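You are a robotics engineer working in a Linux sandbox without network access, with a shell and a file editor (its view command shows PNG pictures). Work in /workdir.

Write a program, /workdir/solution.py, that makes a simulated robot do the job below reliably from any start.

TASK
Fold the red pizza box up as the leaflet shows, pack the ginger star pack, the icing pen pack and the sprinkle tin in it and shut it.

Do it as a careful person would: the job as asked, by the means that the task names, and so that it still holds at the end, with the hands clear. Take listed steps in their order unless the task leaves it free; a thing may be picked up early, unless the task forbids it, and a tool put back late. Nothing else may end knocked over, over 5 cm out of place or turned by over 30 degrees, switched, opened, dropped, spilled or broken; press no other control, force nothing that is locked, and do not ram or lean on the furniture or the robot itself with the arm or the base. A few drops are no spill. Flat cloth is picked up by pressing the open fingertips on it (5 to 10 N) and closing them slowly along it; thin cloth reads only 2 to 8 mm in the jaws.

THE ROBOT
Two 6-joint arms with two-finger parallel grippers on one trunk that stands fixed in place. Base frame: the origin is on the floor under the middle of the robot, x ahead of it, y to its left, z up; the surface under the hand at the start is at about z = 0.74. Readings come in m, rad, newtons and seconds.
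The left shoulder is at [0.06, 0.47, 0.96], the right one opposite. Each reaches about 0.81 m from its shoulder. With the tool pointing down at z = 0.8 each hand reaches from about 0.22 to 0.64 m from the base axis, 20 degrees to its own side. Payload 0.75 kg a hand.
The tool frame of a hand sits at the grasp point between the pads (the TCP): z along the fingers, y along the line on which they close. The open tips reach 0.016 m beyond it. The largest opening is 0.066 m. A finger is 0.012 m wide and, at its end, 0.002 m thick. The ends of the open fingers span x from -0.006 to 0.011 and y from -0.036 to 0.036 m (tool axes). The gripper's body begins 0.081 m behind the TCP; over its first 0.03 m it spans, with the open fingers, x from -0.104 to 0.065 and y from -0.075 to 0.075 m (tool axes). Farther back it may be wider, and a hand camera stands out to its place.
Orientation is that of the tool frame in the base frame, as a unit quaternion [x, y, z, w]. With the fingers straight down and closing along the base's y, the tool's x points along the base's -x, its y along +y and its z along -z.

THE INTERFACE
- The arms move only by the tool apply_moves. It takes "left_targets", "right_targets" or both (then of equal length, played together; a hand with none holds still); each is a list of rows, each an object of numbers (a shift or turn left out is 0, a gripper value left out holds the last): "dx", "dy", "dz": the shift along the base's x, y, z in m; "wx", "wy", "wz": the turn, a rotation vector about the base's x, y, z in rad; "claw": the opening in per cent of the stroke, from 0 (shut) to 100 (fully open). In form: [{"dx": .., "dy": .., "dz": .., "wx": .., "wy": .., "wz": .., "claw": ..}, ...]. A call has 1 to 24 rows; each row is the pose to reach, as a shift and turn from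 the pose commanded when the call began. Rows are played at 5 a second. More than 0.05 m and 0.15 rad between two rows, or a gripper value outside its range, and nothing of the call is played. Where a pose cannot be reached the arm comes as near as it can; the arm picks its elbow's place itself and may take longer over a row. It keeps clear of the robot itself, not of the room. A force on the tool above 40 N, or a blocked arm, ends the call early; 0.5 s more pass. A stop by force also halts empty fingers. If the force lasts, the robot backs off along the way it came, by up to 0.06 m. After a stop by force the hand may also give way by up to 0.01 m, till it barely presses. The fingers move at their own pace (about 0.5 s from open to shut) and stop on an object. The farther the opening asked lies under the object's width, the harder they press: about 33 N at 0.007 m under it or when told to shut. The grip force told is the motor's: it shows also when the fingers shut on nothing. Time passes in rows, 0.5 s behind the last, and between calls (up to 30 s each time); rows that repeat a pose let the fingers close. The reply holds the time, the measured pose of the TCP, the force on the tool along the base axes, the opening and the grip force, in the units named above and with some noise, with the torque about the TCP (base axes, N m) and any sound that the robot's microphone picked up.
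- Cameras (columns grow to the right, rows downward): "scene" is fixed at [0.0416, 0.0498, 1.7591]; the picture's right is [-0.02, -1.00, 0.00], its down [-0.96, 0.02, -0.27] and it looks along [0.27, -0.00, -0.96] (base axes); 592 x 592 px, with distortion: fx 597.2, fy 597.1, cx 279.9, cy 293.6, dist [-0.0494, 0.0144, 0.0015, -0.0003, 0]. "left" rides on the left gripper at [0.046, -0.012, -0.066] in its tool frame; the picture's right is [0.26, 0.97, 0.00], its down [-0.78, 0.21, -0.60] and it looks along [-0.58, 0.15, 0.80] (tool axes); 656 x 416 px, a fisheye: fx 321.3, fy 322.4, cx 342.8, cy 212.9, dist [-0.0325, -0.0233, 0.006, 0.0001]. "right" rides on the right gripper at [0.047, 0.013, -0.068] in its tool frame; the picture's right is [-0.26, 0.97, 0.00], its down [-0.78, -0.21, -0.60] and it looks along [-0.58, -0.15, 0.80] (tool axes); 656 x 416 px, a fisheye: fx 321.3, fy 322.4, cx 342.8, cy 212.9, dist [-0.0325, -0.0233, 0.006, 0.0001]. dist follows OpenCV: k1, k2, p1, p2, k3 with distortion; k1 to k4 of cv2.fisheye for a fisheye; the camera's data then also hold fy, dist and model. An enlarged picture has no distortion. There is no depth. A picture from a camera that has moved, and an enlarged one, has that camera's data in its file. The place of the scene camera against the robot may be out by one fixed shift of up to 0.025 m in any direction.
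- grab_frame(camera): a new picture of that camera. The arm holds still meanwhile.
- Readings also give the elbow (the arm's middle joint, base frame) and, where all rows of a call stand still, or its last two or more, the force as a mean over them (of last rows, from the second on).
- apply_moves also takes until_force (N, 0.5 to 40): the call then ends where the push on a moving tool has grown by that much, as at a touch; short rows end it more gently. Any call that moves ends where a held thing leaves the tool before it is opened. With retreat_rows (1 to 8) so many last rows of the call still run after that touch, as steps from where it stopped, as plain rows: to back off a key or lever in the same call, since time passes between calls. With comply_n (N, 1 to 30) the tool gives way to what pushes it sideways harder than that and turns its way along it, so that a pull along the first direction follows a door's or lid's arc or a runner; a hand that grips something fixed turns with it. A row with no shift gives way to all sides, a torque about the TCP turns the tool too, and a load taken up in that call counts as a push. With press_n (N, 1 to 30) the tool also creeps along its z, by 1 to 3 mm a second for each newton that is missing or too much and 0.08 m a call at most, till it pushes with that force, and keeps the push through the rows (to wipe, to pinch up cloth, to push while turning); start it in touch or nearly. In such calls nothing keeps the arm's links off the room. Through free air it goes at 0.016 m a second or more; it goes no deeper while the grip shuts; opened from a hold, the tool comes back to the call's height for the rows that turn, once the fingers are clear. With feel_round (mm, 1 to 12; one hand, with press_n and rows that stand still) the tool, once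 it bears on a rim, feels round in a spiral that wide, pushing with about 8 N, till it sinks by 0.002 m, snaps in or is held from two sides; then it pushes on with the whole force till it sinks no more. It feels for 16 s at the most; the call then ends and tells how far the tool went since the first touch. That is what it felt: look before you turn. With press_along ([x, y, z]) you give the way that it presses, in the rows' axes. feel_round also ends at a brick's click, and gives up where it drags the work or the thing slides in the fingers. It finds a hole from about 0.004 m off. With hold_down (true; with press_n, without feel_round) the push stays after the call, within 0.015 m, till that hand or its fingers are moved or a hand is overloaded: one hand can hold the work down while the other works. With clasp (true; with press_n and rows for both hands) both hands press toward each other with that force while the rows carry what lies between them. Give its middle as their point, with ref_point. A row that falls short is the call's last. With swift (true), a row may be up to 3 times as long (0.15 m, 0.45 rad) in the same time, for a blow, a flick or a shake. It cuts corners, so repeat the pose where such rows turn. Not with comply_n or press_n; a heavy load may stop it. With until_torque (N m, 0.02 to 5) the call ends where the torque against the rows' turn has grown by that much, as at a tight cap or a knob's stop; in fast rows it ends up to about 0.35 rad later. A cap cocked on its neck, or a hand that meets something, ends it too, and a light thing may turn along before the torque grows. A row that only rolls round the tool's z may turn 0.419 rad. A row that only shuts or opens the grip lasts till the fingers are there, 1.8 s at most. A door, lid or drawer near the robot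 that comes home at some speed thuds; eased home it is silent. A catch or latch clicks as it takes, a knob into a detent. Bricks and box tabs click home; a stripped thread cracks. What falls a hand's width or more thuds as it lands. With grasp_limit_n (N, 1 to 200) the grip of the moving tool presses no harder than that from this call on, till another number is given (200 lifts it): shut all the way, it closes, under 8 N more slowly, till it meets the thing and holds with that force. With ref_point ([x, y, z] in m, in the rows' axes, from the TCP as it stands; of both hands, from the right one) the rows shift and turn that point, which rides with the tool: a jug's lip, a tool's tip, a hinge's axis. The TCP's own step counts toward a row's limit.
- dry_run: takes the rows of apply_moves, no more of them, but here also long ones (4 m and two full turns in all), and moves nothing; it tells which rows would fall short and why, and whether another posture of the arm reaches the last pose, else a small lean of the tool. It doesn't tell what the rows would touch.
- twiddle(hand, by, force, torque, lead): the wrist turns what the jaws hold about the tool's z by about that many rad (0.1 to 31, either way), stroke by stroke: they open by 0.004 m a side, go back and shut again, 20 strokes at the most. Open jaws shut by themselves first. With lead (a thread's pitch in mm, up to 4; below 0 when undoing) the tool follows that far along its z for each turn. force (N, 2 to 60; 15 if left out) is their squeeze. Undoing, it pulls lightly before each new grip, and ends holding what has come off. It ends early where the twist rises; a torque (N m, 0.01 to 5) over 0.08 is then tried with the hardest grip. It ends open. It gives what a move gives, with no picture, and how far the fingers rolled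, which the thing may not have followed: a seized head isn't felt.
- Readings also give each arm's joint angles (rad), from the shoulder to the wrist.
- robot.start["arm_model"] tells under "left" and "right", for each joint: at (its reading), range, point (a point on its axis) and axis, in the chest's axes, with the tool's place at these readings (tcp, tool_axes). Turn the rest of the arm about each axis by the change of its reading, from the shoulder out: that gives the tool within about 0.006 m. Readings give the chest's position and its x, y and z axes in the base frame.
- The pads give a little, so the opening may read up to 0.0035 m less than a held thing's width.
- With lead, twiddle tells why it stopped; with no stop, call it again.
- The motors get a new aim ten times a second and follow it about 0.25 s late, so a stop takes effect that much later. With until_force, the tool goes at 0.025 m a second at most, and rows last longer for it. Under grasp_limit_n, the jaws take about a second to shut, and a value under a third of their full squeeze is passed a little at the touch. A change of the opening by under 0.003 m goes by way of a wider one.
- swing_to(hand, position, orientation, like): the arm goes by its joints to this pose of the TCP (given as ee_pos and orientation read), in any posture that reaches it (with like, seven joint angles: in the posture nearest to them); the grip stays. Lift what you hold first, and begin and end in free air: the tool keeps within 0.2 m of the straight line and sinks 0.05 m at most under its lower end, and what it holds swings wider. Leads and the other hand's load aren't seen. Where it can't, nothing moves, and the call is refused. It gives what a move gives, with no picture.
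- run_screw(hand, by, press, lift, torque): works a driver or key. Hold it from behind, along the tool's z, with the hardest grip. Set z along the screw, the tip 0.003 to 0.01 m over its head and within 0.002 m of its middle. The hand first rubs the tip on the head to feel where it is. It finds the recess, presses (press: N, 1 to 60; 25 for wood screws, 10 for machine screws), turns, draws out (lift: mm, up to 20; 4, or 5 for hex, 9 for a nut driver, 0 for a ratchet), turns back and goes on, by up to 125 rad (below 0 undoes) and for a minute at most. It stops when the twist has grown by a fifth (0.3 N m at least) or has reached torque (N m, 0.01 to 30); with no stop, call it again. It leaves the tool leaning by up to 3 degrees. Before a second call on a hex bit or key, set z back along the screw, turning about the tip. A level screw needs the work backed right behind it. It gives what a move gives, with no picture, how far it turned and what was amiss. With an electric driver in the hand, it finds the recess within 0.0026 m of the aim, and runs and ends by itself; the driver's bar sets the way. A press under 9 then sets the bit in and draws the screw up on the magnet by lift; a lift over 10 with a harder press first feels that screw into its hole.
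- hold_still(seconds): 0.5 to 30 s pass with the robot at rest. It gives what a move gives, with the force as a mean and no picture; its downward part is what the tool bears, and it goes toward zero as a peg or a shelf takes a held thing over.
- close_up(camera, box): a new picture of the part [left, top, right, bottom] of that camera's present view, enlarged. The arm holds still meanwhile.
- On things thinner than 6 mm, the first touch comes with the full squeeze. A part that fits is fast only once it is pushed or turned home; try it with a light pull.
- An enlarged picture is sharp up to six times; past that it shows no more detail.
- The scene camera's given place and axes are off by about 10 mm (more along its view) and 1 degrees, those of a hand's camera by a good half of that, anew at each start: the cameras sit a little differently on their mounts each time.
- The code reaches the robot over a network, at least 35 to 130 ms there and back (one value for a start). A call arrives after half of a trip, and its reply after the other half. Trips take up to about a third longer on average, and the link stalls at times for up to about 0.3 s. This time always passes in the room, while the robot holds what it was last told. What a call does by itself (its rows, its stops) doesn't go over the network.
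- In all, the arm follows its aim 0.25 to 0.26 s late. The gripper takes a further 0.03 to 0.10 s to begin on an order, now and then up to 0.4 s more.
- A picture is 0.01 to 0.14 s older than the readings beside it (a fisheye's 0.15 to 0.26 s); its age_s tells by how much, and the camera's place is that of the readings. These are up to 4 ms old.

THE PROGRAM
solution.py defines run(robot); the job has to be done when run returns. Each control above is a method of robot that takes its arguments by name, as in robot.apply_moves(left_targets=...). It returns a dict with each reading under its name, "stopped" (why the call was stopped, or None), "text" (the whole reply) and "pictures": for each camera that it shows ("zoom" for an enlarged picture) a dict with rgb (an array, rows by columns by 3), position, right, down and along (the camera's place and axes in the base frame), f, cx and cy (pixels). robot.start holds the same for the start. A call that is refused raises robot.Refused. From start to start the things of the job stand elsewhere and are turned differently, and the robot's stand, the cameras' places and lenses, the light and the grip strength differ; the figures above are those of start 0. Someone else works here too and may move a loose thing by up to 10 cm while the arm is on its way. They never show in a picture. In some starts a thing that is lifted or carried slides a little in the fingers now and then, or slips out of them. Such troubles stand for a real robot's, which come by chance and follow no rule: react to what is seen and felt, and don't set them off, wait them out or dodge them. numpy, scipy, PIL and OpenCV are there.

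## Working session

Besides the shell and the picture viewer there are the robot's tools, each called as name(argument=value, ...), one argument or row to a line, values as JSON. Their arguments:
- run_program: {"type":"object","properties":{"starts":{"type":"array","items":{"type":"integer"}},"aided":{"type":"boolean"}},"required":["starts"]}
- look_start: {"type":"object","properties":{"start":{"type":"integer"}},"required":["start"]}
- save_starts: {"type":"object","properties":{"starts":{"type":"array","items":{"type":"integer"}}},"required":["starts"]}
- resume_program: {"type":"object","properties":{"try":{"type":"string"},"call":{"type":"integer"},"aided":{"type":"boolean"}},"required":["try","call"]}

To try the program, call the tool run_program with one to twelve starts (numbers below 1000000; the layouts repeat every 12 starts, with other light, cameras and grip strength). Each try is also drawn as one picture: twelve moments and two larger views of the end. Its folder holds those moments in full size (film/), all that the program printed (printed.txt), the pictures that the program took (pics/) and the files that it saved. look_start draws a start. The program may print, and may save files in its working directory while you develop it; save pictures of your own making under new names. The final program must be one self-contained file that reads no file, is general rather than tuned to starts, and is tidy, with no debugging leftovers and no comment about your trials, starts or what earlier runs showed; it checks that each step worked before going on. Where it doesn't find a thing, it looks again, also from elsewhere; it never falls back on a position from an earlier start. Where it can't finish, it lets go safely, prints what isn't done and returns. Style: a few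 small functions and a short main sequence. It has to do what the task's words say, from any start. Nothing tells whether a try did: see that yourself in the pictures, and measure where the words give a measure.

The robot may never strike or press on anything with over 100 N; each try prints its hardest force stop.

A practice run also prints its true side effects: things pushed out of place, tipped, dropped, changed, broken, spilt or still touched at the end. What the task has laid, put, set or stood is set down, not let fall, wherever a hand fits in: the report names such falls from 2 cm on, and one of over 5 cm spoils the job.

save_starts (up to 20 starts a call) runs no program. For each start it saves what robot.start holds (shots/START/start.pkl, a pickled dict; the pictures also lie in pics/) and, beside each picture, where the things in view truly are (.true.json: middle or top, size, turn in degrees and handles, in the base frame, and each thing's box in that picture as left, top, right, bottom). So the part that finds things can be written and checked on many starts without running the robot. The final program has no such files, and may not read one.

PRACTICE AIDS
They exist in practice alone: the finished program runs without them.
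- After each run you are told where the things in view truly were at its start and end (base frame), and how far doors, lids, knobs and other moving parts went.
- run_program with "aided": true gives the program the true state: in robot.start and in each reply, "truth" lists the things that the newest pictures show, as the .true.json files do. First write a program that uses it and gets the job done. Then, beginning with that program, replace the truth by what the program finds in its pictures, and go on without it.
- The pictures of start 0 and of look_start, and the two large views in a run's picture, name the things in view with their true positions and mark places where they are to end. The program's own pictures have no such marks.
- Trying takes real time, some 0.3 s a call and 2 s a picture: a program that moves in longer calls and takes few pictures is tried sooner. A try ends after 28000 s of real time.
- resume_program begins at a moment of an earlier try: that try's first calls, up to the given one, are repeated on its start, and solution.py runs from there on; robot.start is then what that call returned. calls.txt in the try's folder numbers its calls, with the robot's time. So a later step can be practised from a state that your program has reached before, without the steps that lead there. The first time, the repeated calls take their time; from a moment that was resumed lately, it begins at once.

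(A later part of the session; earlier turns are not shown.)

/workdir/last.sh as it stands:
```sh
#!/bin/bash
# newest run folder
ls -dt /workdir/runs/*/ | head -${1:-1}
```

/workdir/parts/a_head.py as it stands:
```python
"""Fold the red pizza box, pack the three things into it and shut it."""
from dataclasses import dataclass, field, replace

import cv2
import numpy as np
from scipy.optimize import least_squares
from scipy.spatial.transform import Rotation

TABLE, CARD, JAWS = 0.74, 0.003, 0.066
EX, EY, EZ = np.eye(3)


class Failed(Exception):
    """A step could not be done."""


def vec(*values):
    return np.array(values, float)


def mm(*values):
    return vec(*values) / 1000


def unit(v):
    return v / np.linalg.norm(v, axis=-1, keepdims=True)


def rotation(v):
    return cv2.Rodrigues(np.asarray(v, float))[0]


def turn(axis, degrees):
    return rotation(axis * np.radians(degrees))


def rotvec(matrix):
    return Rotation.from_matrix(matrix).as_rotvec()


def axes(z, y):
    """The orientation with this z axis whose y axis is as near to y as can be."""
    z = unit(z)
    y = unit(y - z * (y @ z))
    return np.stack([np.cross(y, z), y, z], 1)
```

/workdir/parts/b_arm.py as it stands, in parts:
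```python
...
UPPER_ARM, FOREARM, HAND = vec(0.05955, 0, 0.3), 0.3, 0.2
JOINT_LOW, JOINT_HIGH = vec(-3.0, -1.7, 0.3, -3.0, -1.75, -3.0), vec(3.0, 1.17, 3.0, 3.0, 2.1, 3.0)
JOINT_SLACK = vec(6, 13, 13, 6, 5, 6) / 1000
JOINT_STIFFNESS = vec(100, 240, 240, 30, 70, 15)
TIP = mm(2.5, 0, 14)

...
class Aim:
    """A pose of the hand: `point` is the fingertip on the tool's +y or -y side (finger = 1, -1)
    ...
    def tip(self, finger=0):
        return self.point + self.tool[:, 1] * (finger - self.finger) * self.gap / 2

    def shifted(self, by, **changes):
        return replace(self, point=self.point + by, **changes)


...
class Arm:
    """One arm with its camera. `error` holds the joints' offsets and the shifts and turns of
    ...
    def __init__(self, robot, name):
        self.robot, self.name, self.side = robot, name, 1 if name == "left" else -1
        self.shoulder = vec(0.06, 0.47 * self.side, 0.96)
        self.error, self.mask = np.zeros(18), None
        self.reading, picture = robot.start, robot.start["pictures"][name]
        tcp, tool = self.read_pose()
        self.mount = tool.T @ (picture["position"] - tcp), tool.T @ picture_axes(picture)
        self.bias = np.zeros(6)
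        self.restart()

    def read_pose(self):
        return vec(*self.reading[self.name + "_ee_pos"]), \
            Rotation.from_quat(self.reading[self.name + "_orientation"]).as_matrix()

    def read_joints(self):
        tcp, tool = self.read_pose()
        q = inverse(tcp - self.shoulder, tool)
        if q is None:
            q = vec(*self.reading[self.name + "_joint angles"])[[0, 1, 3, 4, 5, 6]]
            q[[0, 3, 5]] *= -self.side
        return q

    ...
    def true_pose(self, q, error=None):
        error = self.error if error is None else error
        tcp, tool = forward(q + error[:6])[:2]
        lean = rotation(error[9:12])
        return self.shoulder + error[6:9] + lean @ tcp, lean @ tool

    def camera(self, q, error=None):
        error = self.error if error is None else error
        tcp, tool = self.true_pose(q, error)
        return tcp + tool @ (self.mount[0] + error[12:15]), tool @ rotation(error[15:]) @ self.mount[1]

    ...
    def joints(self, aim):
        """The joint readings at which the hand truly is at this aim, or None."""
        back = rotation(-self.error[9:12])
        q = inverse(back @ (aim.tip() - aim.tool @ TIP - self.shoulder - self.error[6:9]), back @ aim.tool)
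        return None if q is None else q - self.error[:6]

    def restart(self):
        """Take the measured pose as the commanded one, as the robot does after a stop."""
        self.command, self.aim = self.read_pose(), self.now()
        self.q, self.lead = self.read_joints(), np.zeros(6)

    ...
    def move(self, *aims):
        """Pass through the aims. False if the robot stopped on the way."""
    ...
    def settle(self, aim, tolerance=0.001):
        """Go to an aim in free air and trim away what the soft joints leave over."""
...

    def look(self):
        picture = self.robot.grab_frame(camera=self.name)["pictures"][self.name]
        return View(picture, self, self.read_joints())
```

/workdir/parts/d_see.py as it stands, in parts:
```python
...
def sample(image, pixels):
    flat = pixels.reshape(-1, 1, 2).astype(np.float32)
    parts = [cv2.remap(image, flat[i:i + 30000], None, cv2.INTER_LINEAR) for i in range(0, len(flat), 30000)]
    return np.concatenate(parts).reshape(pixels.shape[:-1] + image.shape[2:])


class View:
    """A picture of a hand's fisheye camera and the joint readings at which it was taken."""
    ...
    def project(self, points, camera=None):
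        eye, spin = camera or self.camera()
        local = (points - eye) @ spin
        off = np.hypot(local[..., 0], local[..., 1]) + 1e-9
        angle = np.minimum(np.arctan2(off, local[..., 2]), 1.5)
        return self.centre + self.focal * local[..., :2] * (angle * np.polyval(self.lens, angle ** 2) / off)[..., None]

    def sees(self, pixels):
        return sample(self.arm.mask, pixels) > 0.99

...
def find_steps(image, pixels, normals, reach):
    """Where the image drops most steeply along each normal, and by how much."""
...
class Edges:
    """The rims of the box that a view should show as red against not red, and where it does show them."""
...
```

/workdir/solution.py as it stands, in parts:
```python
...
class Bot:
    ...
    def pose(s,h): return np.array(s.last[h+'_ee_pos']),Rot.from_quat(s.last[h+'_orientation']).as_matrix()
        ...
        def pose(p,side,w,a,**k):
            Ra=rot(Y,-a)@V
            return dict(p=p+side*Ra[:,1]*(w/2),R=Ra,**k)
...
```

```bash
cd /workdir
sed -i 's/^TIP = mm(2.5, 0, 14)/TIP = mm(3.7, 0, 16)/' parts/b_arm.py
cat > parts/e_calibrate.py <<'EOF'

# ---------------------------------------------------------------- finding the blank and calibrating the arms

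ERROR_SPREAD = np.r_[[0.02] * 3, [0.04] * 3, [0.006] * 3, [0.012] * 3, [0.006] * 3, [0.008] * 3]
CELL = 0.004
GROUND = np.stack(np.broadcast_arrays(np.arange(0.05, 0.9, CELL)[:, None], np.arange(-0.9, 0.7, CELL), TABLE), -1)


def finger_outline(s):
    """Points, tangents and outward directions of the outline of an open finger's end, in tool axes."""
    lines = [((8.5, 34.5, 16), (13.8, 44.8, -9), (1, 1, 0)), ((8.5, 33, 16), (-1.1, 32.9, 15.7), (0, -1, 1)),
             ((-1.1, 32.9, 15.7), (-13.3, 36, -19.3), (-1, 0, 0))]
    rows = [(a + (b - a) * t, unit(b - a), out) for a, b, out in np.array(lines) * vec(1, s, 1) / 1000
            for t in np.linspace(0.15, 0.9, 10)]
    return np.array(rows).transpose(1, 0, 2)


def mounted(arm, error):
    return arm.mount[0] + error[12:15], rotation(error[15:]) @ arm.mount[1]


def find_fingers(arm, views):
    """Mask the fingers, which stay dark in all views, and return the misfit of their outline as a function."""
    view, value = views[0], np.max([v.rgb.max(-1) for v in views], 0).astype(np.float32)
    dark = -np.log(cv2.GaussianBlur(value, (0, 0), 0.7) + 40)
    free = (value > 0.5 * np.percentile(value, 70)).astype(np.uint8)
    arm.mask = cv2.erode(free, np.ones((9, 9)), borderValue=0).astype(np.float32)
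    shifts, found, normals = np.mgrid[-60:61:2, -60:61:2].reshape(2, -1).T[:, None], [], []
    for s in (1, -1):
        pixels, out, _ = view.normals(*finger_outline(s), mounted(arm, np.zeros(18)))
        steps = sample(dark, pixels - 3 * out + shifts) - sample(dark, pixels + 3 * out + shifts)
        found.append(find_steps(dark, pixels + shifts[np.clip(steps, -0.3, 0.3).mean(1).argmax()], out, 8)[0])
        normals.append(out)
    points = np.vstack([finger_outline(s)[0] for s in (1, -1)])
    return lambda error: ((view.project(points, mounted(arm, error)) - np.vstack(found)) * np.vstack(normals)).sum(1)


def locate_blank(views):
    """Match the flat blank's shape to the red on the table."""
    evidence = np.zeros(GROUND.shape[:2], np.float32)
    for view in views:
        pixels = view.project(GROUND)
        evidence += view.sees(pixels) * np.where(sample(view.redness, pixels) > 0.15, 1, -1)
    evidence, best = np.pad(np.sign(evidence), 100), (0, None)
    for yaw in np.radians(np.arange(-180, 180, 3)):
        shape = np.zeros((201, 201), np.uint8)
        for panel in PANELS.values():
            corners = (panel.corners @ rotation(EZ * yaw).T)[:, 1::-1] / CELL + 100
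            cv2.fillPoly(shape, [np.round(corners).astype(np.int32)], 1)
        pattern = 2.0 * shape - cv2.dilate(shape, np.ones((13, 13)))
        score = cv2.matchTemplate(evidence, pattern.astype(np.float32), cv2.TM_CCORR) / np.abs(pattern).sum()
        if score.max() > best[0]:
            best = score.max(), Box(vec(*GROUND[np.unravel_index(score.argmax(), score.shape)][:2], yaw))
    return best[1] if best[0] > 0.5 else None


def fit_arm(arm, views, box, reaches, box_spread):
    """Find the arm's errors and the flat blank's place that explain all views. Returns the median miss in pixels."""
    fingers, first = find_fingers(arm, views), box.pose.copy()

    def misses(x):
        frames = Box(x[18:]).frames()
        return np.concatenate([e.misses(frames, arm.camera(e.view.q, x[:18])) for e in edges] + [fingers(x)] * 3)

    for reach in reaches:
        edges, noise = [Edges(view, box, reach) for view in views], max(reach / 4, 1)
        x = fit(misses, np.r_[arm.error, box.pose], np.r_[np.zeros(18), first],
                np.r_[ERROR_SPREAD, box_spread * vec(1, 1, 3)], noise)
        arm.error, box.pose = x[:18], x[18:]
    return np.median(np.abs(misses(x)))


def glance(arm, target, heading, lean, distance):
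    """The aim from which the camera sees the target. The heading of its gaze (degrees) and the tool's lean
    (outward, sideways) count from the line between shoulder and target."""
    out = unit((target - arm.shoulder) * vec(1, 1, 0))
    tool = axes(lean[0] * out + lean[1] * np.cross(EZ, out) - EZ, turn(EZ, 90 + heading) @ out)
    return Aim(target + tool @ (TIP - arm.mount[0] - distance * vec(-0.4, 0, 0.92)), tool)


def survey(arm):
    """Look over the table from high up until the blank is found."""
    views = []
    for y in (0.2, 0.02, 0.35):
        arm.settle(Aim(vec(0.32, y * arm.side, 1.08), axes(vec(-0.2, 0, -1), EY)), 0.004)
        views.append(arm.look())
        find_fingers(arm, views)
        box = len(views) > 1 and locate_blank(views)
        if box:
            return box, views
    raise Failed("the flat box was not found")


def calibrate(arm, box, views, box_spread):
    """Look at the flat blank in many postures and fit the arm's errors to it."""
    fit_arm(arm, views, box, (40, 25, 12, 6), 4 * box_spread)
    for y, heading, lean, distance in CALIBRATION_LOOKS:
        aim = glance(arm, box.at(0, y), -heading * arm.side, (lean[0], lean[1] * arm.side), distance)
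        if arm.joints(aim) is not None and arm.settle(aim, 0.006):
            views.append(arm.look())
    if fit_arm(arm, views, box, (25, 12, 6, 3, 3), box_spread) > 0.8:
        raise Failed(f"the {arm.name} arm could not be calibrated")


CALIBRATION_LOOKS = [(-200, 0, (0, 0), 0.3), (-200, 60, (0.3, 0.4), 0.26), (-120, 110, (0, -0.4), 0.26),
                     (-60, 60, (0.7, 0), 0.24), (60, 50, (0.3, 0), 0.28), (60, 0, (0.7, -0.4), 0.24),
                     (0, -60, (0.6, 0.4), 0.26), (-100, -90, (0.3, 0), 0.26), (-200, -40, (0, -0.4), 0.24),
                     (-100, 20, (0, 0), 0.22)]

EOF
cat >> parts/d_see.py <<'EOF'

def fit(misses, x, expected, spread, noise):
    """Least squares that gives little weight to misses far beyond the noise, with a prior on x."""
    for _ in range(5):
        now = misses(x)
        slopes = np.array([misses(x + step) - now for step in np.diag(spread * 1e-3)]) * 1e3
        weighted = slopes / (noise ** 2 + now ** 2)
        x = x - spread * np.linalg.solve(weighted @ slopes.T + np.eye(len(x)), weighted @ now + (x - expected) / spread)
    return x

EOF
sed -i '/from scipy.optimize import least_squares/d' parts/a_head.py
cat > src/dbg.py <<'EOF'

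import pickle,time
np.set_printoptions(precision=4,suppress=True,linewidth=200)
LOG=open('log.txt','w')
def log(*a): print(*a,file=LOG,flush=True)
SHORT={'left side':('side',1),'right side':('side',-1),'left front ear':('ear',1,1),'right front ear':('ear',-1,1),'left back ear':('ear',1,-1),'right back ear':('ear',-1,-1),'front wall':'front','wall top':'top','inner wall':'inner','back wall':'back','lid':'lid','lid flap':'flap','left lid wing':('wing',1),'right lid wing':('wing',-1)}
def nm(k): return k if isinstance(k,str) else k[0]+''.join('+-'[v<0] for v in k[1:])
def truth(r): return {t['name'].replace('red pizza box ',''):t for t in r.get('truth',[])}
def tangles(r): return {SHORT[n]:t['now'] for n,t in truth(r).items() if n in SHORT}
def tpose(r):
    T=truth(r); b=T.get('red pizza box')
    if not b: return None
    for n,a in(('front wall',0),('back wall',0),('left side',1),('right side',1)):
        if n in T and 'axis' in T[n]: pass
    yaw=np.radians(b['yaw']+180); yaw=(yaw+np.pi)%(2*np.pi)-np.pi
    return vec(*b['centre'][:2],yaw)
def fmt(ang): return ' '.join(f'{nm(k)}={v:.0f}' for k,v in ang.items() if abs(v)>.7)
def draw(view,box,reach=3):
    e=Edges(view,box,reach); im=view.rgb.copy(); fr=box.frames()
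    for n,p in PANELS.items():
        for q in view.project(p.rim@fr[n][0].T+fr[n][1]): cv2.circle(im,tuple(int(round(a)) for a in np.clip(q,-9,999)),0,(0,0,255),-1)
    for q in e.found: cv2.circle(im,tuple(int(round(a)) for a in q),1,(0,255,0),-1)
    return im[...,::-1]
def dump(name,arm,views,**k):
    pickle.dump(dict(views=[dict(rgb=v.rgb,q=v.q) for v in views],error=arm.error,mask=arm.mask,**k),open(name,'wb'))
EOF
cat > src/x1.py <<'EOF'
def run(robot):
    arm=Arm(robot,'right'); t=time.process_time()
    box,views=survey(arm); log('survey',box.pose,tpose(robot.start),time.process_time()-t)
    try: calibrate(arm,box,views,.006)
    finally:
        dump('cal.pkl',arm,views,pose=box.pose)
        log(box.pose,(arm.error*1e3).round(1),len(views),time.process_time()-t,arm.reading['time_s'])
        for v in views:
            e=Edges(v,box,3); m=e.misses(box.frames(),v.camera()); log(len(m),e.expected.sum(),np.median(abs(m)).round(2),m.mean().round(2),v.q.round(2))
        ims=[cv2.resize(draw(v,box),None,fx=.7,fy=.7,interpolation=cv2.INTER_AREA) for v in views]; ims+=[ims[0]*0]*2
        cv2.imwrite('cal.png',np.vstack([np.hstack(ims[i:i+3]) for i in range(0,len(views),3)]))
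    for y,lean in((-200,0),(-60,.3)):
        tool=axes(-EZ+box.way(0,lean),box.way(-1,0))
        a=Aim(box.at(0,y,15),tool,0); arm.settle(a); log('settled',((arm.now().point-a.point)*1e3).round(1),(arm.bias*1e3).round(1))
        for z in(8,5,3,1,-1,-3,-6):
            arm.move(replace(a,point=box.at(0,y,z))); log(z,((arm.now().point-box.at(0,y,0))*1e3).round(1))
        arm.move(a)
EOF
./mk.sh src/x1.py; python3 -c "
import ast;ast.parse(open('solution.py').read())"
```

```text
(no output)
```

run_program(
  starts=[10],
  aided=true,
)

```text
start 10: the program crashed; ended at 3 s after 2 calls; force stops 0; side effects: none; picture: runs/019_start10/film.png
truly, at the start (base frame, m): red pizza box middle [0.398, -0.049, 0.741], turned -174.0 degrees; ginger star pack middle [0.539, 0.25, 0.753], turned 175.0 degrees; red pizza box inside top [0.398, -0.05, 0.743], turned -174.0 degrees; icing pen pack middle [0.408, 0.267, 0.75], turned -91.0 degrees; sprinkle tin middle [0.32, 0.227, 0.753], turned 15.0 degrees; red pizza box right side middle [0.291, -0.06, 0.741], turned to -0.0 degrees (shut 90.0, open 0.0); red pizza box front wall middle [0.387, 0.064, 0.741], turned to -0.0 degrees (shut 90.0, open 0.0); red pizza box right front ear middle [0.279, 0.052, 0.741], turned to -0.0 degrees (shut 90.0, open 0.0); red pizza box back wall middle [0.41, -0.161, 0.741], turned to -0.0 degrees (shut 90.0, open 0.0); red pizza box right back ear middle [0.302, -0.172, 0.741], turned to 0.0 degrees (shut 90.0, open 0.0); red pizza box wall top middle [0.384, 0.094, 0.741], turned to -0.0 degrees (shut 90.0, open 0.0); red pizza box left side middle [0.506, -0.038, 0.741], turned to -0.0 degrees (shut 90.0, open 0.0); red pizza box inner wall middle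 [0.381, 0.123, 0.741], turned to -0.0 degrees (shut 90.0, open 0.0); red pizza box left front ear middle [0.494, 0.074, 0.741], turned to -0.0 degrees (shut 90.0, open 0.0); red pizza box left back ear middle [0.517, -0.15, 0.741], turned to 0.0 degrees (shut 90.0, open 0.0); red pizza box lid middle [0.421, -0.269, 0.741], turned to 0.0 degrees (shut 90.0, open 0.0)
truly, at the end (base frame, m): red pizza box middle [0.398, -0.049, 0.741], turned -174.0 degrees; ginger star pack middle [0.539, 0.25, 0.753], turned 175.0 degrees; red pizza box inside top [0.398, -0.05, 0.743], turned -174.0 degrees; icing pen pack middle [0.408, 0.267, 0.75], turned -91.0 degrees; sprinkle tin middle [0.32, 0.227, 0.753], turned 15.0 degrees; red pizza box right back ear middle [0.302, -0.172, 0.741], turned to 0.0 degrees (shut 90.0, open 0.0); red pizza box right lid wing middle [0.324, -0.282, 0.741], turned to 0.0 degrees (shut 90.0, open 0.0); red pizza box back wall middle [0.41, -0.161, 0.741], turned to -0.0 degrees (shut 90.0, open 0.0); red pizza box lid middle [0.421, -0.269, 0.741], turned to 0.0 degrees (shut 90.0, open 0.0); red pizza box right side middle [0.291, -0.06, 0.741], turned to -0.0 degrees (shut 90.0, open 0.0); red pizza box inner wall middle [0.381, 0.123, 0.741], turned to -0.0 degrees (shut 90.0, open 0.0); red pizza box lid flap middle [0.431, -0.372, 0.741], turned to 0.0 degrees (shut 90.0, open 0.0); red pizza box left back ear middle [0.517, -0.15, 0.741], turned to 0.0 degrees (shut 90.0, open 0.0); red pizza box left lid wing middle [0.518, -0.262, 0.741], turned to 0.0 degrees (shut 90.0, open 0.0); red pizza box wall top middle [0.384, 0.094, 0.741], turned to -0.0 degrees (shut 90.0, open 0.0); red pizza box left side middle [0.506, -0.038, 0.741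], turned to -0.0 degrees (shut 90.0, open 0.0)
truly, parts that move: red pizza box right side turns from 90 (shut) to 0 (open) degrees: -0 at the start, -0 to -0 on the way, -0 at the end; red pizza box front wall turns from 90 (shut) to 0 (open) degrees: -0 at the start, -0 to -0 on the way, -0 at the end; red pizza box right front ear turns from 90 (shut) to 0 (open) degrees: -0 at the start, -0 to -0 on the way, -0 at the end; red pizza box back wall turns from 90 (shut) to 0 (open) degrees: -0 at the start, -0 to -0 on the way, -0 at the end; red pizza box right back ear turns from 90 (shut) to 0 (open) degrees: 0 at the start, 0 to 0 on the way, 0 at the end; red pizza box wall top turns from 90 (shut) to 0 (open) degrees: -0 at the start, -0 to -0 on the way, -0 at the end; red pizza box left side turns from 90 (shut) to 0 (open) degrees: -0 at the start, -0 to -0 on the way, -0 at the end; red pizza box inner wall turns from 90 (shut) to 0 (open) degrees: -0 at the start, -0 to -0 on the way, -0 at the end
Traceback (most recent call last):
  File "solution.py", line 533, in run
    box,views=survey(arm); log('survey',box.pose,tpose(robot.start),time.process_time()-t)
              ~~~~~~^^^^^
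  File "solution.py", line 481, in survey
    arm.settle(Aim(vec(0.32, y * arm.side, 1.08), axes(vec(-0.2, 0, -1), EY)), 0.004)
    ~~~~~~~~~~^^^^^^^^^^^^^^^^^^^^^^^^^^^^^^^^^^^^^^^^^^^^^^^^^^^^^^^^^^^^^^^^^^^^^^^
  File "solution.py", line 197, in settle
    if not self.move(aim):
           ~~~~~~~~~^^^^^
  File "solution.py", line 184, in move
    self.command = tcp, tool = self.next_command(self.aim)
                               ~~~~~~~~~~~~~~~~~^^^^^^^^^^
  File "solution.py", line 171, in next_command
    raise Failed(f"the {self.name} arm cannot reach {aim.point.round(3)}")
<run_path>.Failed: the right arm cannot reach [ 0.32  -0.065  1.08 ]
```

```bash
cd /workdir; D=$(./last.sh); cat $D/log.txt; ls $D
```

```text
calls.txt
film
film.png
log.txt
pics
printed.txt
solution.py
```

```bash
cd /workdir; python3 - <<'EOF'
s=open('parts/e_calibrate.py').read()
s=s.replace("""    for y in (0.2, 0.02, 0.35):
        arm.settle(Aim(vec(0.32, y * arm.side, 1.08), axes(vec(-0.2, 0, -1), EY)), 0.004)
""","""    for y, lean in ((0.12, 0.4), (0.28, 0.1), (0.42, -0.2)):
        arm.settle(Aim(vec(0.3, y * arm.side, 1.06), axes(vec(-0.2, -lean * arm.side, -1), EY)), 0.004)
""")
open('parts/e_calibrate.py','w').write(s)
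EOF
cat > tmp/load.py <<'EOF'
import pickle,glob,sys
exec(''.join(open(f).read() for f in sorted(glob.glob('/workdir/parts/[a-y]_*.py')))+open('/workdir/src/dbg.py').read().replace("open('log.txt','w')","sys.stdout"))
class Mock:
    def __init__(s,n=10): s.start=pickle.load(open(f'/workdir/shots/{n}/start.pkl','rb'))
EOF
python3 - <<'EOF'
exec(open('/workdir/tmp/load.py').read())
arm=Arm(Mock(),'right')
for y, lean in ((0.12, 0.4), (0.28, 0.1), (0.42, -0.2)):
    print(arm.joints(Aim(vec(0.3, y * arm.side, 1.06), axes(vec(-0.2, -lean * arm.side, -1), EY))))
for pose in((.398,-.049,.1),(.5,-.03,0),(.42,-.31,-.87)):
  box=Box(vec(*pose))
  for y, heading, lean, distance in CALIBRATION_LOOKS:
    aim = glance(arm, box.at(0, y), -heading * arm.side, (lean[0], lean[1] * arm.side), distance); q=arm.joints(aim)
    print(aim.point.round(2),None if q is None else q.round(2))
EOF
```

```text
[0.7639 0.1096 1.4453 0.403  1.4644 0.7828]
[ 0.5338 -0.091   1.6422  0.1862  1.7088  0.5582]
[ 0.3107 -0.1975  1.764  -0.1287  1.8195  0.2751]
[ 0.36 -0.3   0.93] [ 0.52  0.03  1.91  0.    1.19 -0.03]
[ 0.37 -0.28  0.89] [ 0.81  0.03  2.15 -0.58  0.87 -0.47]
[ 0.5  -0.23  0.86] [ 0.35  0.69  1.17  0.36  1.43 -2.33]
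[ 0.37 -0.21  0.84] [ 0.65  0.12  2.33  0.86  0.12 -1.94]
[ 0.39 -0.09  0.9 ] [ 0.84  0.38  1.58  0.05  0.89 -1.  ]
[ 0.37 -0.11  0.81] [ 0.64  0.42  2.    1.17  0.54 -1.42]
[ 0.26 -0.08  0.83] [ 1.34  0.33  2.05 -0.97  0.65  2.17]
[ 0.33 -0.14  0.88] [ 0.9   0.15  1.97 -0.07  0.74  1.77]
[ 0.39 -0.3   0.88] [0.27 0.27 1.85 0.4  1.16 0.27]
[ 0.4  -0.19  0.86] [ 0.69  0.41  1.64  0.    1.09 -0.41]
[ 0.44 -0.28  0.93] [ 0.47  0.28  1.57  0.    1.29 -0.03]
[ 0.45 -0.26  0.89] [ 0.7   0.25  1.84 -0.54  0.92 -0.58]
[ 0.59 -0.22  0.86] None
[ 0.46 -0.19  0.84] [ 0.59  0.32  2.02  0.35  0.21 -1.41]
[ 0.49 -0.07  0.9 ] [ 0.74  0.66  1.1   0.03  1.09 -0.97]
[ 0.46 -0.09  0.81] [ 0.58  0.61  1.65  0.94  0.59 -1.1 ]
[ 0.36 -0.05  0.83] [ 1.15  0.52  1.71 -0.83  0.7   1.93]
[ 0.42 -0.12  0.88] [ 0.79  0.39  1.61 -0.05  0.86  1.73]
[ 0.47 -0.28  0.88] [0.27 0.5  1.49 0.39 1.27 0.37]
[ 0.49 -0.17  0.86] [ 0.61  0.68  1.17  0.    1.29 -0.4 ]
[ 0.19 -0.46  0.93] [ 0.06 -0.72  2.55  0.    1.31 -0.09]
[ 0.21 -0.45  0.89] [ 0.86 -0.68  2.75 -0.51  1.16 -0.15]
[ 0.39 -0.48  0.86] [-0.24  0.2   2.    0.35  1.17 -2.61]
[ 0.3  -0.43  0.84] [-0.   -0.35  2.87  1.38  0.21 -2.64]
[ 0.42 -0.36  0.9 ] [ 0.27 -0.01  2.13  0.08  0.73 -1.08]
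[ 0.39 -0.37  0.81] [-0.04  0.17  2.47  1.41  0.57 -1.86]
[ 0.28 -0.28  0.83] [ 1.12  0.04  2.52 -1.06  0.7   2.55]
[ 0.27 -0.34  0.88] [ 0.63 -0.39  2.56 -0.13  0.7   1.96]
[ 0.22 -0.47  0.88] [-0.43 -0.31  2.56  0.35  1.13 -0.03]
[ 0.32 -0.41  0.86] [ 0.23 -0.08  2.34  0.    0.89 -0.44]
```

```bash
cd /workdir; python3 - <<'EOF'
s=open('parts/b_arm.py').read()
s=s.replace("JOINT_LOW, JOINT_HIGH = vec(-3.0, -1.7, 0.3, -3.0, -1.75, -3.0), vec(3.0, 1.17, 3.0, 3.0, 2.1, 3.0)","JOINT_LOW, JOINT_HIGH = vec(-2.0, -1.2, 0.5, -2.4, 0.2, -3.0), vec(2.0, 1.17, 2.8, 2.4, 2.1, 3.0)")
s=s.replace('''TIP = mm(3.7, 0, 16)
''','''TIP = mm(3.7, 0, 16)
HULL = np.array([mm(x, s * y, z) for s in (1, -1) for x, y, z in [
    (25, 60, -50), (-25, 60, -50), (25, 78, -81), (-25, 78, -81), (25, 78, -111), (-25, 78, -111), (-110, 27, -81),
    (-110, 27, -130), (68, 35, -60), (68, 35, -111), (35, 35, -200), (-35, 35, -200)]]) - TIP
''')
s=s.replace('''    def shifted(''','''    def hull(self):
        return self.tip() + HULL @ self.tool.T

    def shifted(''')
s=s.replace('''    def restart(self):''','''    def comfort(self, aim):
        """How well the aim keeps off the joints' ends, the table, the robot's plate and tall things (1 is ample)."""
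        q = self.joints(aim)
        if q is None:
            return -9
        hull = np.vstack([aim.hull(), aim.tip(1) + EZ * 0.03, aim.tip(-1) + EZ * 0.03])
        room = [hull[:, 2] - TABLE - 0.005, np.maximum(hull[:, 0] - 0.19, hull[:, 2] - 0.84), self.room(hull)]
        return min(np.min([q - JOINT_LOW, JOINT_HIGH - q]) / 0.3, np.min(room) / 0.02)

    def restart(self):''')
s=s.replace('''        self.error, self.mask = np.zeros(18), None
''','''        self.error, self.mask, self.room = np.zeros(18), None, lambda points: np.ones(len(points))
''')
s=s.replace('''    def look(self):''','''    def travel(self, aim, height, tolerance=0.001):
        """Go to the aim by the joints, with the whole hand at least at this height on the way."""
        def raised(a):
            lowest = min(a.hull()[:, 2].min(), a.tip(1)[2], a.tip(-1)[2])
            return a.shifted(EZ * max(height - lowest, 0), push=EZ * 0, squeeze=a.squeeze, rows=1)

        start, end = raised(self.aim), raised(aim)
        first, last = self.joints(start), self.joints(end)
        if first is None or last is None:
            raise Failed(f"the {self.name} arm finds no way to {aim.point.round(3)}")
        count, way = int(np.abs(last - first).max() / 0.15) + 1, [start]
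        for t in np.arange(1, count) / count:
            tcp, tool = self.true_pose(first + (last - first) * t)
            way.append(raised(replace(end, point=tcp + tool @ TIP, tool=tool, finger=0)))
        return self.move(*way, end) and self.settle(aim, tolerance)

    def look(self):''')
open('parts/b_arm.py','w').write(s)
s=open('parts/e_calibrate.py').read()
s=s.replace("arm.settle(Aim(vec(0.3, y * arm.side, 1.06), axes(vec(-0.2, -lean * arm.side, -1), EY)), 0.004)","arm.travel(Aim(vec(0.3, y * arm.side, 1.06), axes(vec(-0.2, -lean * arm.side, -1), EY)), 0, 0.01)")
s=s.replace("if arm.joints(aim) is not None and arm.settle(aim, 0.006):","if arm.comfort(aim) > 0.3 and arm.travel(aim, TABLE + 0.08, 0.01):")
s=s[:s.index("CALIBRATION_LOOKS = ")]+'''CALIBRATION_LOOKS = [(-160, 0, (0, 0), 0.32), (-160, 60, (0.2, 0.4), 0.28), (-120, 100, (0, -0.3), 0.3),
                     (-60, 60, (0.4, 0), 0.28), (60, 50, (0.3, 0), 0.3), (60, 0, (0.6, -0.4), 0.3),
                     (0, -50, (0.5, 0.4), 0.3), (-100, -90, (0.2, 0), 0.28), (-160, -40, (0, -0.4), 0.26),
                     (-100, 20, (0, 0), 0.24)]

'''
open('parts/e_calibrate.py','w').write(s)
EOF
./mk.sh src/x1.py
python3 - <<'EOF'
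exec(open('/workdir/tmp/load.py').read())
arm=Arm(Mock(),'right')
for pose in((.398,-.049,.1),(.42,-.31,-.87)):
  box=Box(vec(*pose))
  for y, heading, lean, distance in CALIBRATION_LOOKS:
    aim = glance(arm, box.at(0, y), -heading * arm.side, (lean[0], lean[1] * arm.side), distance); q=arm.joints(aim)
    print(aim.point.round(2),None if q is None else q.round(2),round(arm.comfort(aim),1))
EOF
```

```text
[ 0.35 -0.27  0.95] [ 0.6   0.05  1.83  0.    1.26 -0.03] 2.8
[ 0.37 -0.24  0.92] [ 0.87  0.11  1.94 -0.48  1.05 -0.62] 2.8
[ 0.51 -0.25  0.9 ] [ 0.35  0.63  1.13  0.27  1.49 -2.14] 1.8
[ 0.39 -0.22  0.89] [ 0.63  0.09  2.05  0.11  0.63 -1.28] 1.4
[ 0.39 -0.1   0.91] [ 0.82  0.33  1.6   0.05  0.92 -1.02] 2.4
[ 0.36 -0.16  0.85] [ 0.55  0.27  2.05  0.91  0.67 -1.2 ] 1.6
[ 0.23 -0.08  0.86] [ 1.4   0.26  2.   -0.77  0.8   1.87] 2.0
[ 0.33 -0.13  0.91] [ 0.91  0.2   1.8  -0.04  0.95  1.76] 2.5
[ 0.39 -0.26  0.9 ] [0.36 0.28 1.77 0.39 1.23 0.3 ] 2.9
[ 0.39 -0.2   0.88] [ 0.68  0.36  1.65  0.    1.13 -0.41] 2.7
[ 0.22 -0.44  0.95] [ 0.16 -0.62  2.44  0.    1.33 -0.07] 1.2
[ 0.24 -0.42  0.92] [ 0.73 -0.51  2.55 -0.46  1.16 -0.39] 0.8
[ 0.39 -0.5   0.9 ] [-0.24  0.11  1.96  0.26  1.24 -2.39] 2.0
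[ 0.31 -0.44  0.89] [ 0.02 -0.43  2.58  0.21  0.64 -1.51] 0.7
[ 0.41 -0.37  0.91] [ 0.25 -0.06  2.13  0.08  0.79 -1.11] 2.0
[ 0.36 -0.41  0.85] [-0.18 -0.03  2.48  0.99  0.72 -1.51] 1.1
[ 0.26 -0.27  0.86] [ 1.21 -0.06  2.45 -0.79  0.86  2.19] 1.2
[ 0.28 -0.32  0.91] [ 0.62 -0.34  2.41 -0.07  0.88  1.91] 1.3
[ 0.25 -0.45  0.9 ] [-0.28 -0.27  2.45  0.36  1.19  0.05] 1.2
[ 0.31 -0.42  0.88] [ 0.22 -0.15  2.34  0.    0.96 -0.46] 1.5
```

run_program(
  starts=[10],
  aided=true,
)

```text
start 10: the program crashed; ended at 7 s after 6 calls; force stops 0; side effects: none; picture: runs/020_start10/film.png
truly, at the start (base frame, m): red pizza box middle [0.398, -0.049, 0.741], turned -174.0 degrees; ginger star pack middle [0.539, 0.25, 0.753], turned 175.0 degrees; red pizza box inside top [0.398, -0.05, 0.743], turned -174.0 degrees; icing pen pack middle [0.408, 0.267, 0.75], turned -91.0 degrees; sprinkle tin middle [0.32, 0.227, 0.753], turned 15.0 degrees; red pizza box right side middle [0.291, -0.06, 0.741], turned to -0.0 degrees (shut 90.0, open 0.0); red pizza box front wall middle [0.387, 0.064, 0.741], turned to -0.0 degrees (shut 90.0, open 0.0); red pizza box right front ear middle [0.279, 0.052, 0.741], turned to -0.0 degrees (shut 90.0, open 0.0); red pizza box back wall middle [0.41, -0.161, 0.741], turned to -0.0 degrees (shut 90.0, open 0.0); red pizza box right back ear middle [0.302, -0.172, 0.741], turned to 0.0 degrees (shut 90.0, open 0.0); red pizza box wall top middle [0.384, 0.094, 0.741], turned to -0.0 degrees (shut 90.0, open 0.0); red pizza box left side middle [0.506, -0.038, 0.741], turned to -0.0 degrees (shut 90.0, open 0.0); red pizza box inner wall middle [0.381, 0.123, 0.741], turned to -0.0 degrees (shut 90.0, open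 0.0); red pizza box left front ear middle [0.494, 0.074, 0.741], turned to -0.0 degrees (shut 90.0, open 0.0); red pizza box left back ear middle [0.517, -0.15, 0.741], turned to 0.0 degrees (shut 90.0, open 0.0); red pizza box lid middle [0.421, -0.269, 0.741], turned to 0.0 degrees (shut 90.0, open 0.0)
truly, at the end (base frame, m): red pizza box middle [0.398, -0.049, 0.741], turned -174.0 degrees; ginger star pack middle [0.539, 0.25, 0.753], turned 175.0 degrees; red pizza box inside top [0.398, -0.05, 0.743], turned -174.0 degrees; icing pen pack middle [0.408, 0.267, 0.75], turned -91.0 degrees; sprinkle tin middle [0.32, 0.227, 0.753], turned 15.0 degrees; red pizza box right lid wing middle [0.324, -0.282, 0.741], turned to 0.0 degrees (shut 90.0, open 0.0); red pizza box lid middle [0.421, -0.269, 0.741], turned to 0.0 degrees (shut 90.0, open 0.0); red pizza box right back ear middle [0.302, -0.172, 0.741], turned to 0.0 degrees (shut 90.0, open 0.0); red pizza box lid flap middle [0.431, -0.372, 0.741], turned to 0.0 degrees (shut 90.0, open 0.0); red pizza box back wall middle [0.41, -0.161, 0.741], turned to -0.0 degrees (shut 90.0, open 0.0); red pizza box left lid wing middle [0.518, -0.262, 0.741], turned to 0.0 degrees (shut 90.0, open 0.0); red pizza box inner wall middle [0.381, 0.123, 0.741], turned to -0.0 degrees (shut 90.0, open 0.0); red pizza box right side middle [0.291, -0.06, 0.741], turned to -0.0 degrees (shut 90.0, open 0.0); red pizza box left back ear middle [0.517, -0.15, 0.741], turned to 0.0 degrees (shut 90.0, open 0.0); red pizza box wall top middle [0.384, 0.094, 0.741], turned to -0.0 degrees (shut 90.0, open 0.0); red pizza box front wall middle [0.387, 0.064, 0.741], turned to -0.0 degrees (shut 90.0, open 0.0)
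truly, parts that move: red pizza box right side turns from 90 (shut) to 0 (open) degrees: -0 at the start, -0 to -0 on the way, -0 at the end; red pizza box front wall turns from 90 (shut) to 0 (open) degrees: -0 at the start, -0 to -0 on the way, -0 at the end; red pizza box right front ear turns from 90 (shut) to 0 (open) degrees: -0 at the start, -0 to -0 on the way, -0 at the end; red pizza box back wall turns from 90 (shut) to 0 (open) degrees: -0 at the start, -0 to -0 on the way, -0 at the end; red pizza box right back ear turns from 90 (shut) to 0 (open) degrees: 0 at the start, 0 to 0 on the way, 0 at the end; red pizza box wall top turns from 90 (shut) to 0 (open) degrees: -0 at the start, -0 to -0 on the way, -0 at the end; red pizza box left side turns from 90 (shut) to 0 (open) degrees: -0 at the start, -0 to -0 on the way, -0 at the end; red pizza box inner wall turns from 90 (shut) to 0 (open) degrees: -0 at the start, -0 to -0 on the way, -0 at the end
Traceback (most recent call last):
  File "solution.py", line 565, in run
    try: calibrate(arm,box,views,.006)
         ~~~~~~~~~^^^^^^^^^^^^^^^^^^^^
  File "solution.py", line 523, in calibrate
    fit_arm(arm, views, box, (40, 25, 12, 6), 4 * box_spread)
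    ~~~~~~~^^^^^^^^^^^^^^^^^^^^^^^^^^^^^^^^^^^^^^^^^^^^^^^^^^
  File "solution.py", line 494, in fit_arm
    x = fit(misses, np.r_[arm.error, box.pose], np.r_[np.zeros(18), first],
  File "solution.py", line 422, in fit
    now = misses(x)
  File "solution.py", line 490, in misses
    return np.concatenate([e.misses(frames, arm.camera(e.view.q, x[:18])) for e in edges] + [fingers(x)] * 3)
                                                                                             ~~~~~~~^^^
  File "solution.py", line 462, in <lambda>
    return lambda error: ((view.project(points, mounted(arm, error)) - np.vstack(found)) * np.vstack(normals)).sum(1)
                                                ~~~~~~~^^^^^^^^^^^^
  File "solution.py", line 446, in mounted
    return arm.mount[0] + error[12:15], rotation(error[15:]) @ arm.mount[1]
                                        ~~~~~~~~^^^^^^^^^^^^
  File "solution.py", line 29, in rotation
    return cv2.Rodrigues(np.asarray(v, float))[0]
           ~~~~~~~~~~~~~^^^^^^^^^^^^^^^^^^^^^^
cv2.error: OpenCV(4.12.0) /io/opencv/modules/calib3d/src/calibration_base.cpp:131: error: (-2:Unspecified error) in function 'void cv::Rodrigues(cv::InputArray, cv::OutputArray, cv::OutputArray)'
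> Input matrix must be 1x3 or 3x1 for a rotation vector, or 3x3 for a rotation matrix:
>     '((srcSz == Size(3, 1) || srcSz == Size(1, 3)) && srccn == 1) || (srcSz == Size(1, 1) && srccn == 3) || (srcSz == Size(3, 3) && srccn == 1)'
> where
>     'srcSz' is [1 x 6]
```

```bash
cd /workdir; D=$(./last.sh); cat $D/log.txt; ls $D
```

```text
survey [ 0.398  -0.044   0.1047] [ 0.398  -0.049   0.1047] 1.739407372
[ 0.398  -0.044   0.1047] [0. 0. 0. 0. 0. 0. 0. 0. 0. 0. 0. 0. 0. 0. 0. 0. 0. 0.] 2 1.9060170330000004 6.5
188 308 2.17 -0.18 [0.76 0.11 1.45 0.41 1.46 0.79]
260 341 1.92 -0.79 [ 0.53 -0.09  1.62  0.19  1.73  0.55]
cal.pkl
cal.png
calls.txt
film
film.png
log.txt
pics
printed.txt
solution.py
```

```bash
cd /workdir; sed -i 's/\[fingers(x)\] \* 3/[fingers(x[:18])] * 3/' parts/e_calibrate.py; ./mk.sh src/x1.py
cat >> tmp/load.py <<'EOF'
def restore(path,n=10,name='right'):
    d=pickle.load(open(path,'rb')); m=Mock(n); arm=Arm(m,name); arm.error=d['error']; arm.mask=d['mask']
    return arm,[View(dict(m.start['pictures'][name],rgb=v['rgb']),arm,v['q']) for v in d['views']],d
EOF
python3 - <<'EOF'
exec(open('/workdir/tmp/load.py').read())
arm,views,d=restore('runs/020_start10/cal.pkl'); box=Box(d['pose']); t=time.time()
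print(fit_arm(arm, views, box, (40, 25, 12, 6), .024),box.pose,arm.error*1e3,time.time()-t)
EOF
```

```text
0.22378652933050708 [ 0.3919 -0.0497  0.1   ] [ -0.1244  -7.3817  15.0814  -2.4226  29.7903 -31.996    0.3834   0.353   -0.9176   1.6102  -9.1477  -0.045   -7.6714  -1.7521   0.5054  -5.5766  -4.0981  -7.0234] 1.4244134426116943
```

run_program(
  starts=[10],
  aided=true,
)

```text
start 10: the program ran to its end; ended at 83 s after 60 calls; force stops 0; side effects: none; picture: runs/021_start10/film.png
truly, at the start (base frame, m): red pizza box middle [0.398, -0.049, 0.741], turned -174.0 degrees; ginger star pack middle [0.539, 0.25, 0.753], turned 175.0 degrees; red pizza box inside top [0.398, -0.05, 0.743], turned -174.0 degrees; icing pen pack middle [0.408, 0.267, 0.75], turned -91.0 degrees; sprinkle tin middle [0.32, 0.227, 0.753], turned 15.0 degrees; red pizza box right side middle [0.291, -0.06, 0.741], turned to -0.0 degrees (shut 90.0, open 0.0); red pizza box front wall middle [0.387, 0.064, 0.741], turned to -0.0 degrees (shut 90.0, open 0.0); red pizza box right front ear middle [0.279, 0.052, 0.741], turned to -0.0 degrees (shut 90.0, open 0.0); red pizza box back wall middle [0.41, -0.161, 0.741], turned to -0.0 degrees (shut 90.0, open 0.0); red pizza box right back ear middle [0.302, -0.172, 0.741], turned to 0.0 degrees (shut 90.0, open 0.0); red pizza box wall top middle [0.384, 0.094, 0.741], turned to -0.0 degrees (shut 90.0, open 0.0); red pizza box left side middle [0.506, -0.038, 0.741], turned to -0.0 degrees (shut 90.0, open 0.0); red pizza box inner wall middle [0.381, 0.123, 0.741], turned to -0.0 degrees (shut 90.0, open 0.0); red pizza box left front ear middle [0.494, 0.074, 0.741], turned to -0.0 degrees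 (shut 90.0, open 0.0); red pizza box left back ear middle [0.517, -0.15, 0.741], turned to 0.0 degrees (shut 90.0, open 0.0); red pizza box lid middle [0.421, -0.269, 0.741], turned to 0.0 degrees (shut 90.0, open 0.0)
truly, at the end (base frame, m): red pizza box middle [0.4, -0.047, 0.741], turned -174.0 degrees; ginger star pack middle [0.539, 0.25, 0.753], turned 175.0 degrees; red pizza box inside top [0.4, -0.049, 0.743], turned -174.0 degrees; icing pen pack middle [0.408, 0.267, 0.75], turned -91.0 degrees; sprinkle tin middle [0.32, 0.227, 0.753], turned 15.0 degrees; red pizza box back wall middle [0.411, -0.16, 0.742], turned to 0.0 degrees (shut 90.0, open 0.0); red pizza box right back ear middle [0.304, -0.17, 0.742], turned to 0.1 degrees (shut 90.0, open 0.0); red pizza box right side middle [0.292, -0.058, 0.742], turned to 0.1 degrees (shut 90.0, open 0.0); red pizza box left back ear middle [0.519, -0.148, 0.742], turned to 0.1 degrees (shut 90.0, open 0.0); red pizza box left side middle [0.507, -0.036, 0.742], turned to 0.1 degrees (shut 90.0, open 0.0); red pizza box lid middle [0.423, -0.267, 0.742], turned to -0.0 degrees (shut 90.0, open 0.0); red pizza box right lid wing middle [0.326, -0.281, 0.742], turned to 0.2 degrees (shut 90.0, open 0.0); red pizza box front wall middle [0.388, 0.066, 0.742], turned to 0.1 degrees (shut 90.0, open 0.0); red pizza box left lid wing middle [0.52, -0.26, 0.742], turned to 0.1 degrees (shut 90.0, open 0.0); red pizza box right front ear middle [0.28, 0.054, 0.742], turned to 0.1 degrees (shut 90.0, open 0.0); red pizza box wall top middle [0.385, 0.095, 0.742], turned to -0.0 degrees (shut 90.0, open 0.0)
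truly, parts that move: red pizza box right side turns from 90 (shut) to 0 (open) degrees: -0 at the start, -0 to 0.1 on the way, 0.1 at the end; red pizza box front wall turns from 90 (shut) to 0 (open) degrees: -0 at the start, -0 to 0.2 on the way, 0.1 at the end; red pizza box right front ear turns from 90 (shut) to 0 (open) degrees: -0 at the start, -0 to 0.1 on the way, 0.1 at the end; red pizza box back wall turns from 90 (shut) to 0 (open) degrees: -0 at the start, -0.1 to 0.2 on the way, 0 at the end; red pizza box right back ear turns from 90 (shut) to 0 (open) degrees: 0 at the start, 0 to 0.1 on the way, 0.1 at the end; red pizza box wall top turns from 90 (shut) to 0 (open) degrees: -0 at the start, -0 to -0 on the way, -0 at the end; red pizza box left side turns from 90 (shut) to 0 (open) degrees: -0 at the start, -0 to 0.1 on the way, 0.1 at the end; red pizza box inner wall turns from 90 (shut) to 0 (open) degrees: -0 at the start, -0 to -0 on the way, -0 at the end
```

```bash
cd /workdir; D=$(./last.sh); cat $D/log.txt; ls $D
```

```text
survey [ 0.398  -0.044   0.1047] [ 0.398  -0.049   0.1047] 1.778834905
[ 0.3911 -0.0494  0.0991] [ -0.4  -0.1   8.9  -2.7  30.5 -29.6  -0.3  -0.4   0.9  -0.1  -5.7  -0.2  -7.8  -2.1   0.3  -9.3  -2.6  -8.8] 12 9.834957804 53.5
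315 316 0.47 0.34 [0.76 0.11 1.44 0.41 1.47 0.79]
339 340 0.28 0.19 [ 0.53 -0.09  1.63  0.19  1.73  0.55]
311 311 0.41 0.24 [ 0.61  0.05  1.85  0.02  1.23 -0.04]
322 325 0.4 0.02 [ 0.88  0.1   1.94 -0.44  1.03 -0.63]
259 263 0.37 0.0 [ 0.36  0.65  1.12  0.26  1.49 -2.08]
289 291 0.5 0.03 [ 0.62  0.06  2.06  0.16  0.64 -1.32]
162 163 0.27 0.11 [ 0.83  0.34  1.59  0.07  0.92 -1.  ]
186 200 0.39 -0.2 [ 0.55  0.24  2.08  0.9   0.66 -1.16]
277 300 0.27 -0.16 [ 1.43  0.24  2.02 -0.76  0.75  1.9 ]
249 251 0.42 -0.09 [ 0.93  0.21  1.79 -0.05  0.93  1.8 ]
250 254 0.42 -0.22 [0.35 0.27 1.8  0.43 1.18 0.29]
256 260 0.37 0.18 [ 0.68  0.37  1.64  0.02  1.11 -0.41]
settled [-0.3  2.3  3.1] [  9.4   1.2  19.6 -20.  -20.   20. ]
8 [-12.1  -7.1   4.8]
5 [-12.5  -7.5   4.2]
3 [-12.5  -7.5   4.1]
1 [-12.4  -7.5   4. ]
-1 [-12.4  -7.5   3.9]
-3 [-12.3  -7.4   3.8]
-6 [-11.4  -7.1   3.5]
settled [-2.2  0.8  0.9] [  8.5  -7.   17.6 -20.  -20.   20. ]
8 [-8.  -4.8  6.8]
5 [-8.3 -4.9  5.7]
3 [-8.2 -4.9  5.6]
1 [-8.2 -4.8  5.5]
-1 [-8.1 -4.7  5.4]
-3 [-6.3 -2.7  5.5]
-6 [-6.1 -2.6  5.4]
cal.pkl
cal.png
calls.txt
film
film.png
log.txt
pics
printed.txt
solution.py
```

```bash
cd /workdir; sed -i 's/^TIP = mm(3.7, 0, 16)/TIP = mm(3.7, 0, 17)/' parts/b_arm.py
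cat > src/x2.py <<'EOF'
def run(robot):
    arm=Arm(robot,'right'); rng=np.random.default_rng(0); D=[]
    def go(aim):
        arm.move(aim); D.append(dict(cmd=arm.command,q=arm.q.copy(),lead=arm.lead.copy(),meas=arm.read_joints(),pose=arm.read_pose(),F=arm.reading['right_ft_force']))
    go(arm.aim)
    n=0
    while n<24:
        aim=Aim(vec(rng.uniform(.28,.5),rng.uniform(-.42,-.1),rng.uniform(.84,.9)),axes(vec(rng.uniform(-.5,.5),rng.uniform(-.4,.6),-1),turn(EZ,rng.uniform(-60,150))@EY))
        if arm.comfort(aim)<1 or aim.hull()[:,2].min()<.82 or aim.hull()[:,0].max()>.58: continue
        n+=1; s=arm.settle; arm.settle=lambda a,t: True
        arm.travel(aim,.82); arm.settle=s; go(aim)
        for k in range(3):
            aim=replace(aim,point=aim.point+rng.normal(0,.008,3),tool=rotation(rng.normal(0,.04,3))@aim.tool,rows=3); go(aim)
    pickle.dump(D,open('D.pkl','wb'))
EOF
./mk.sh src/x2.py
```

```text
(no output)
```

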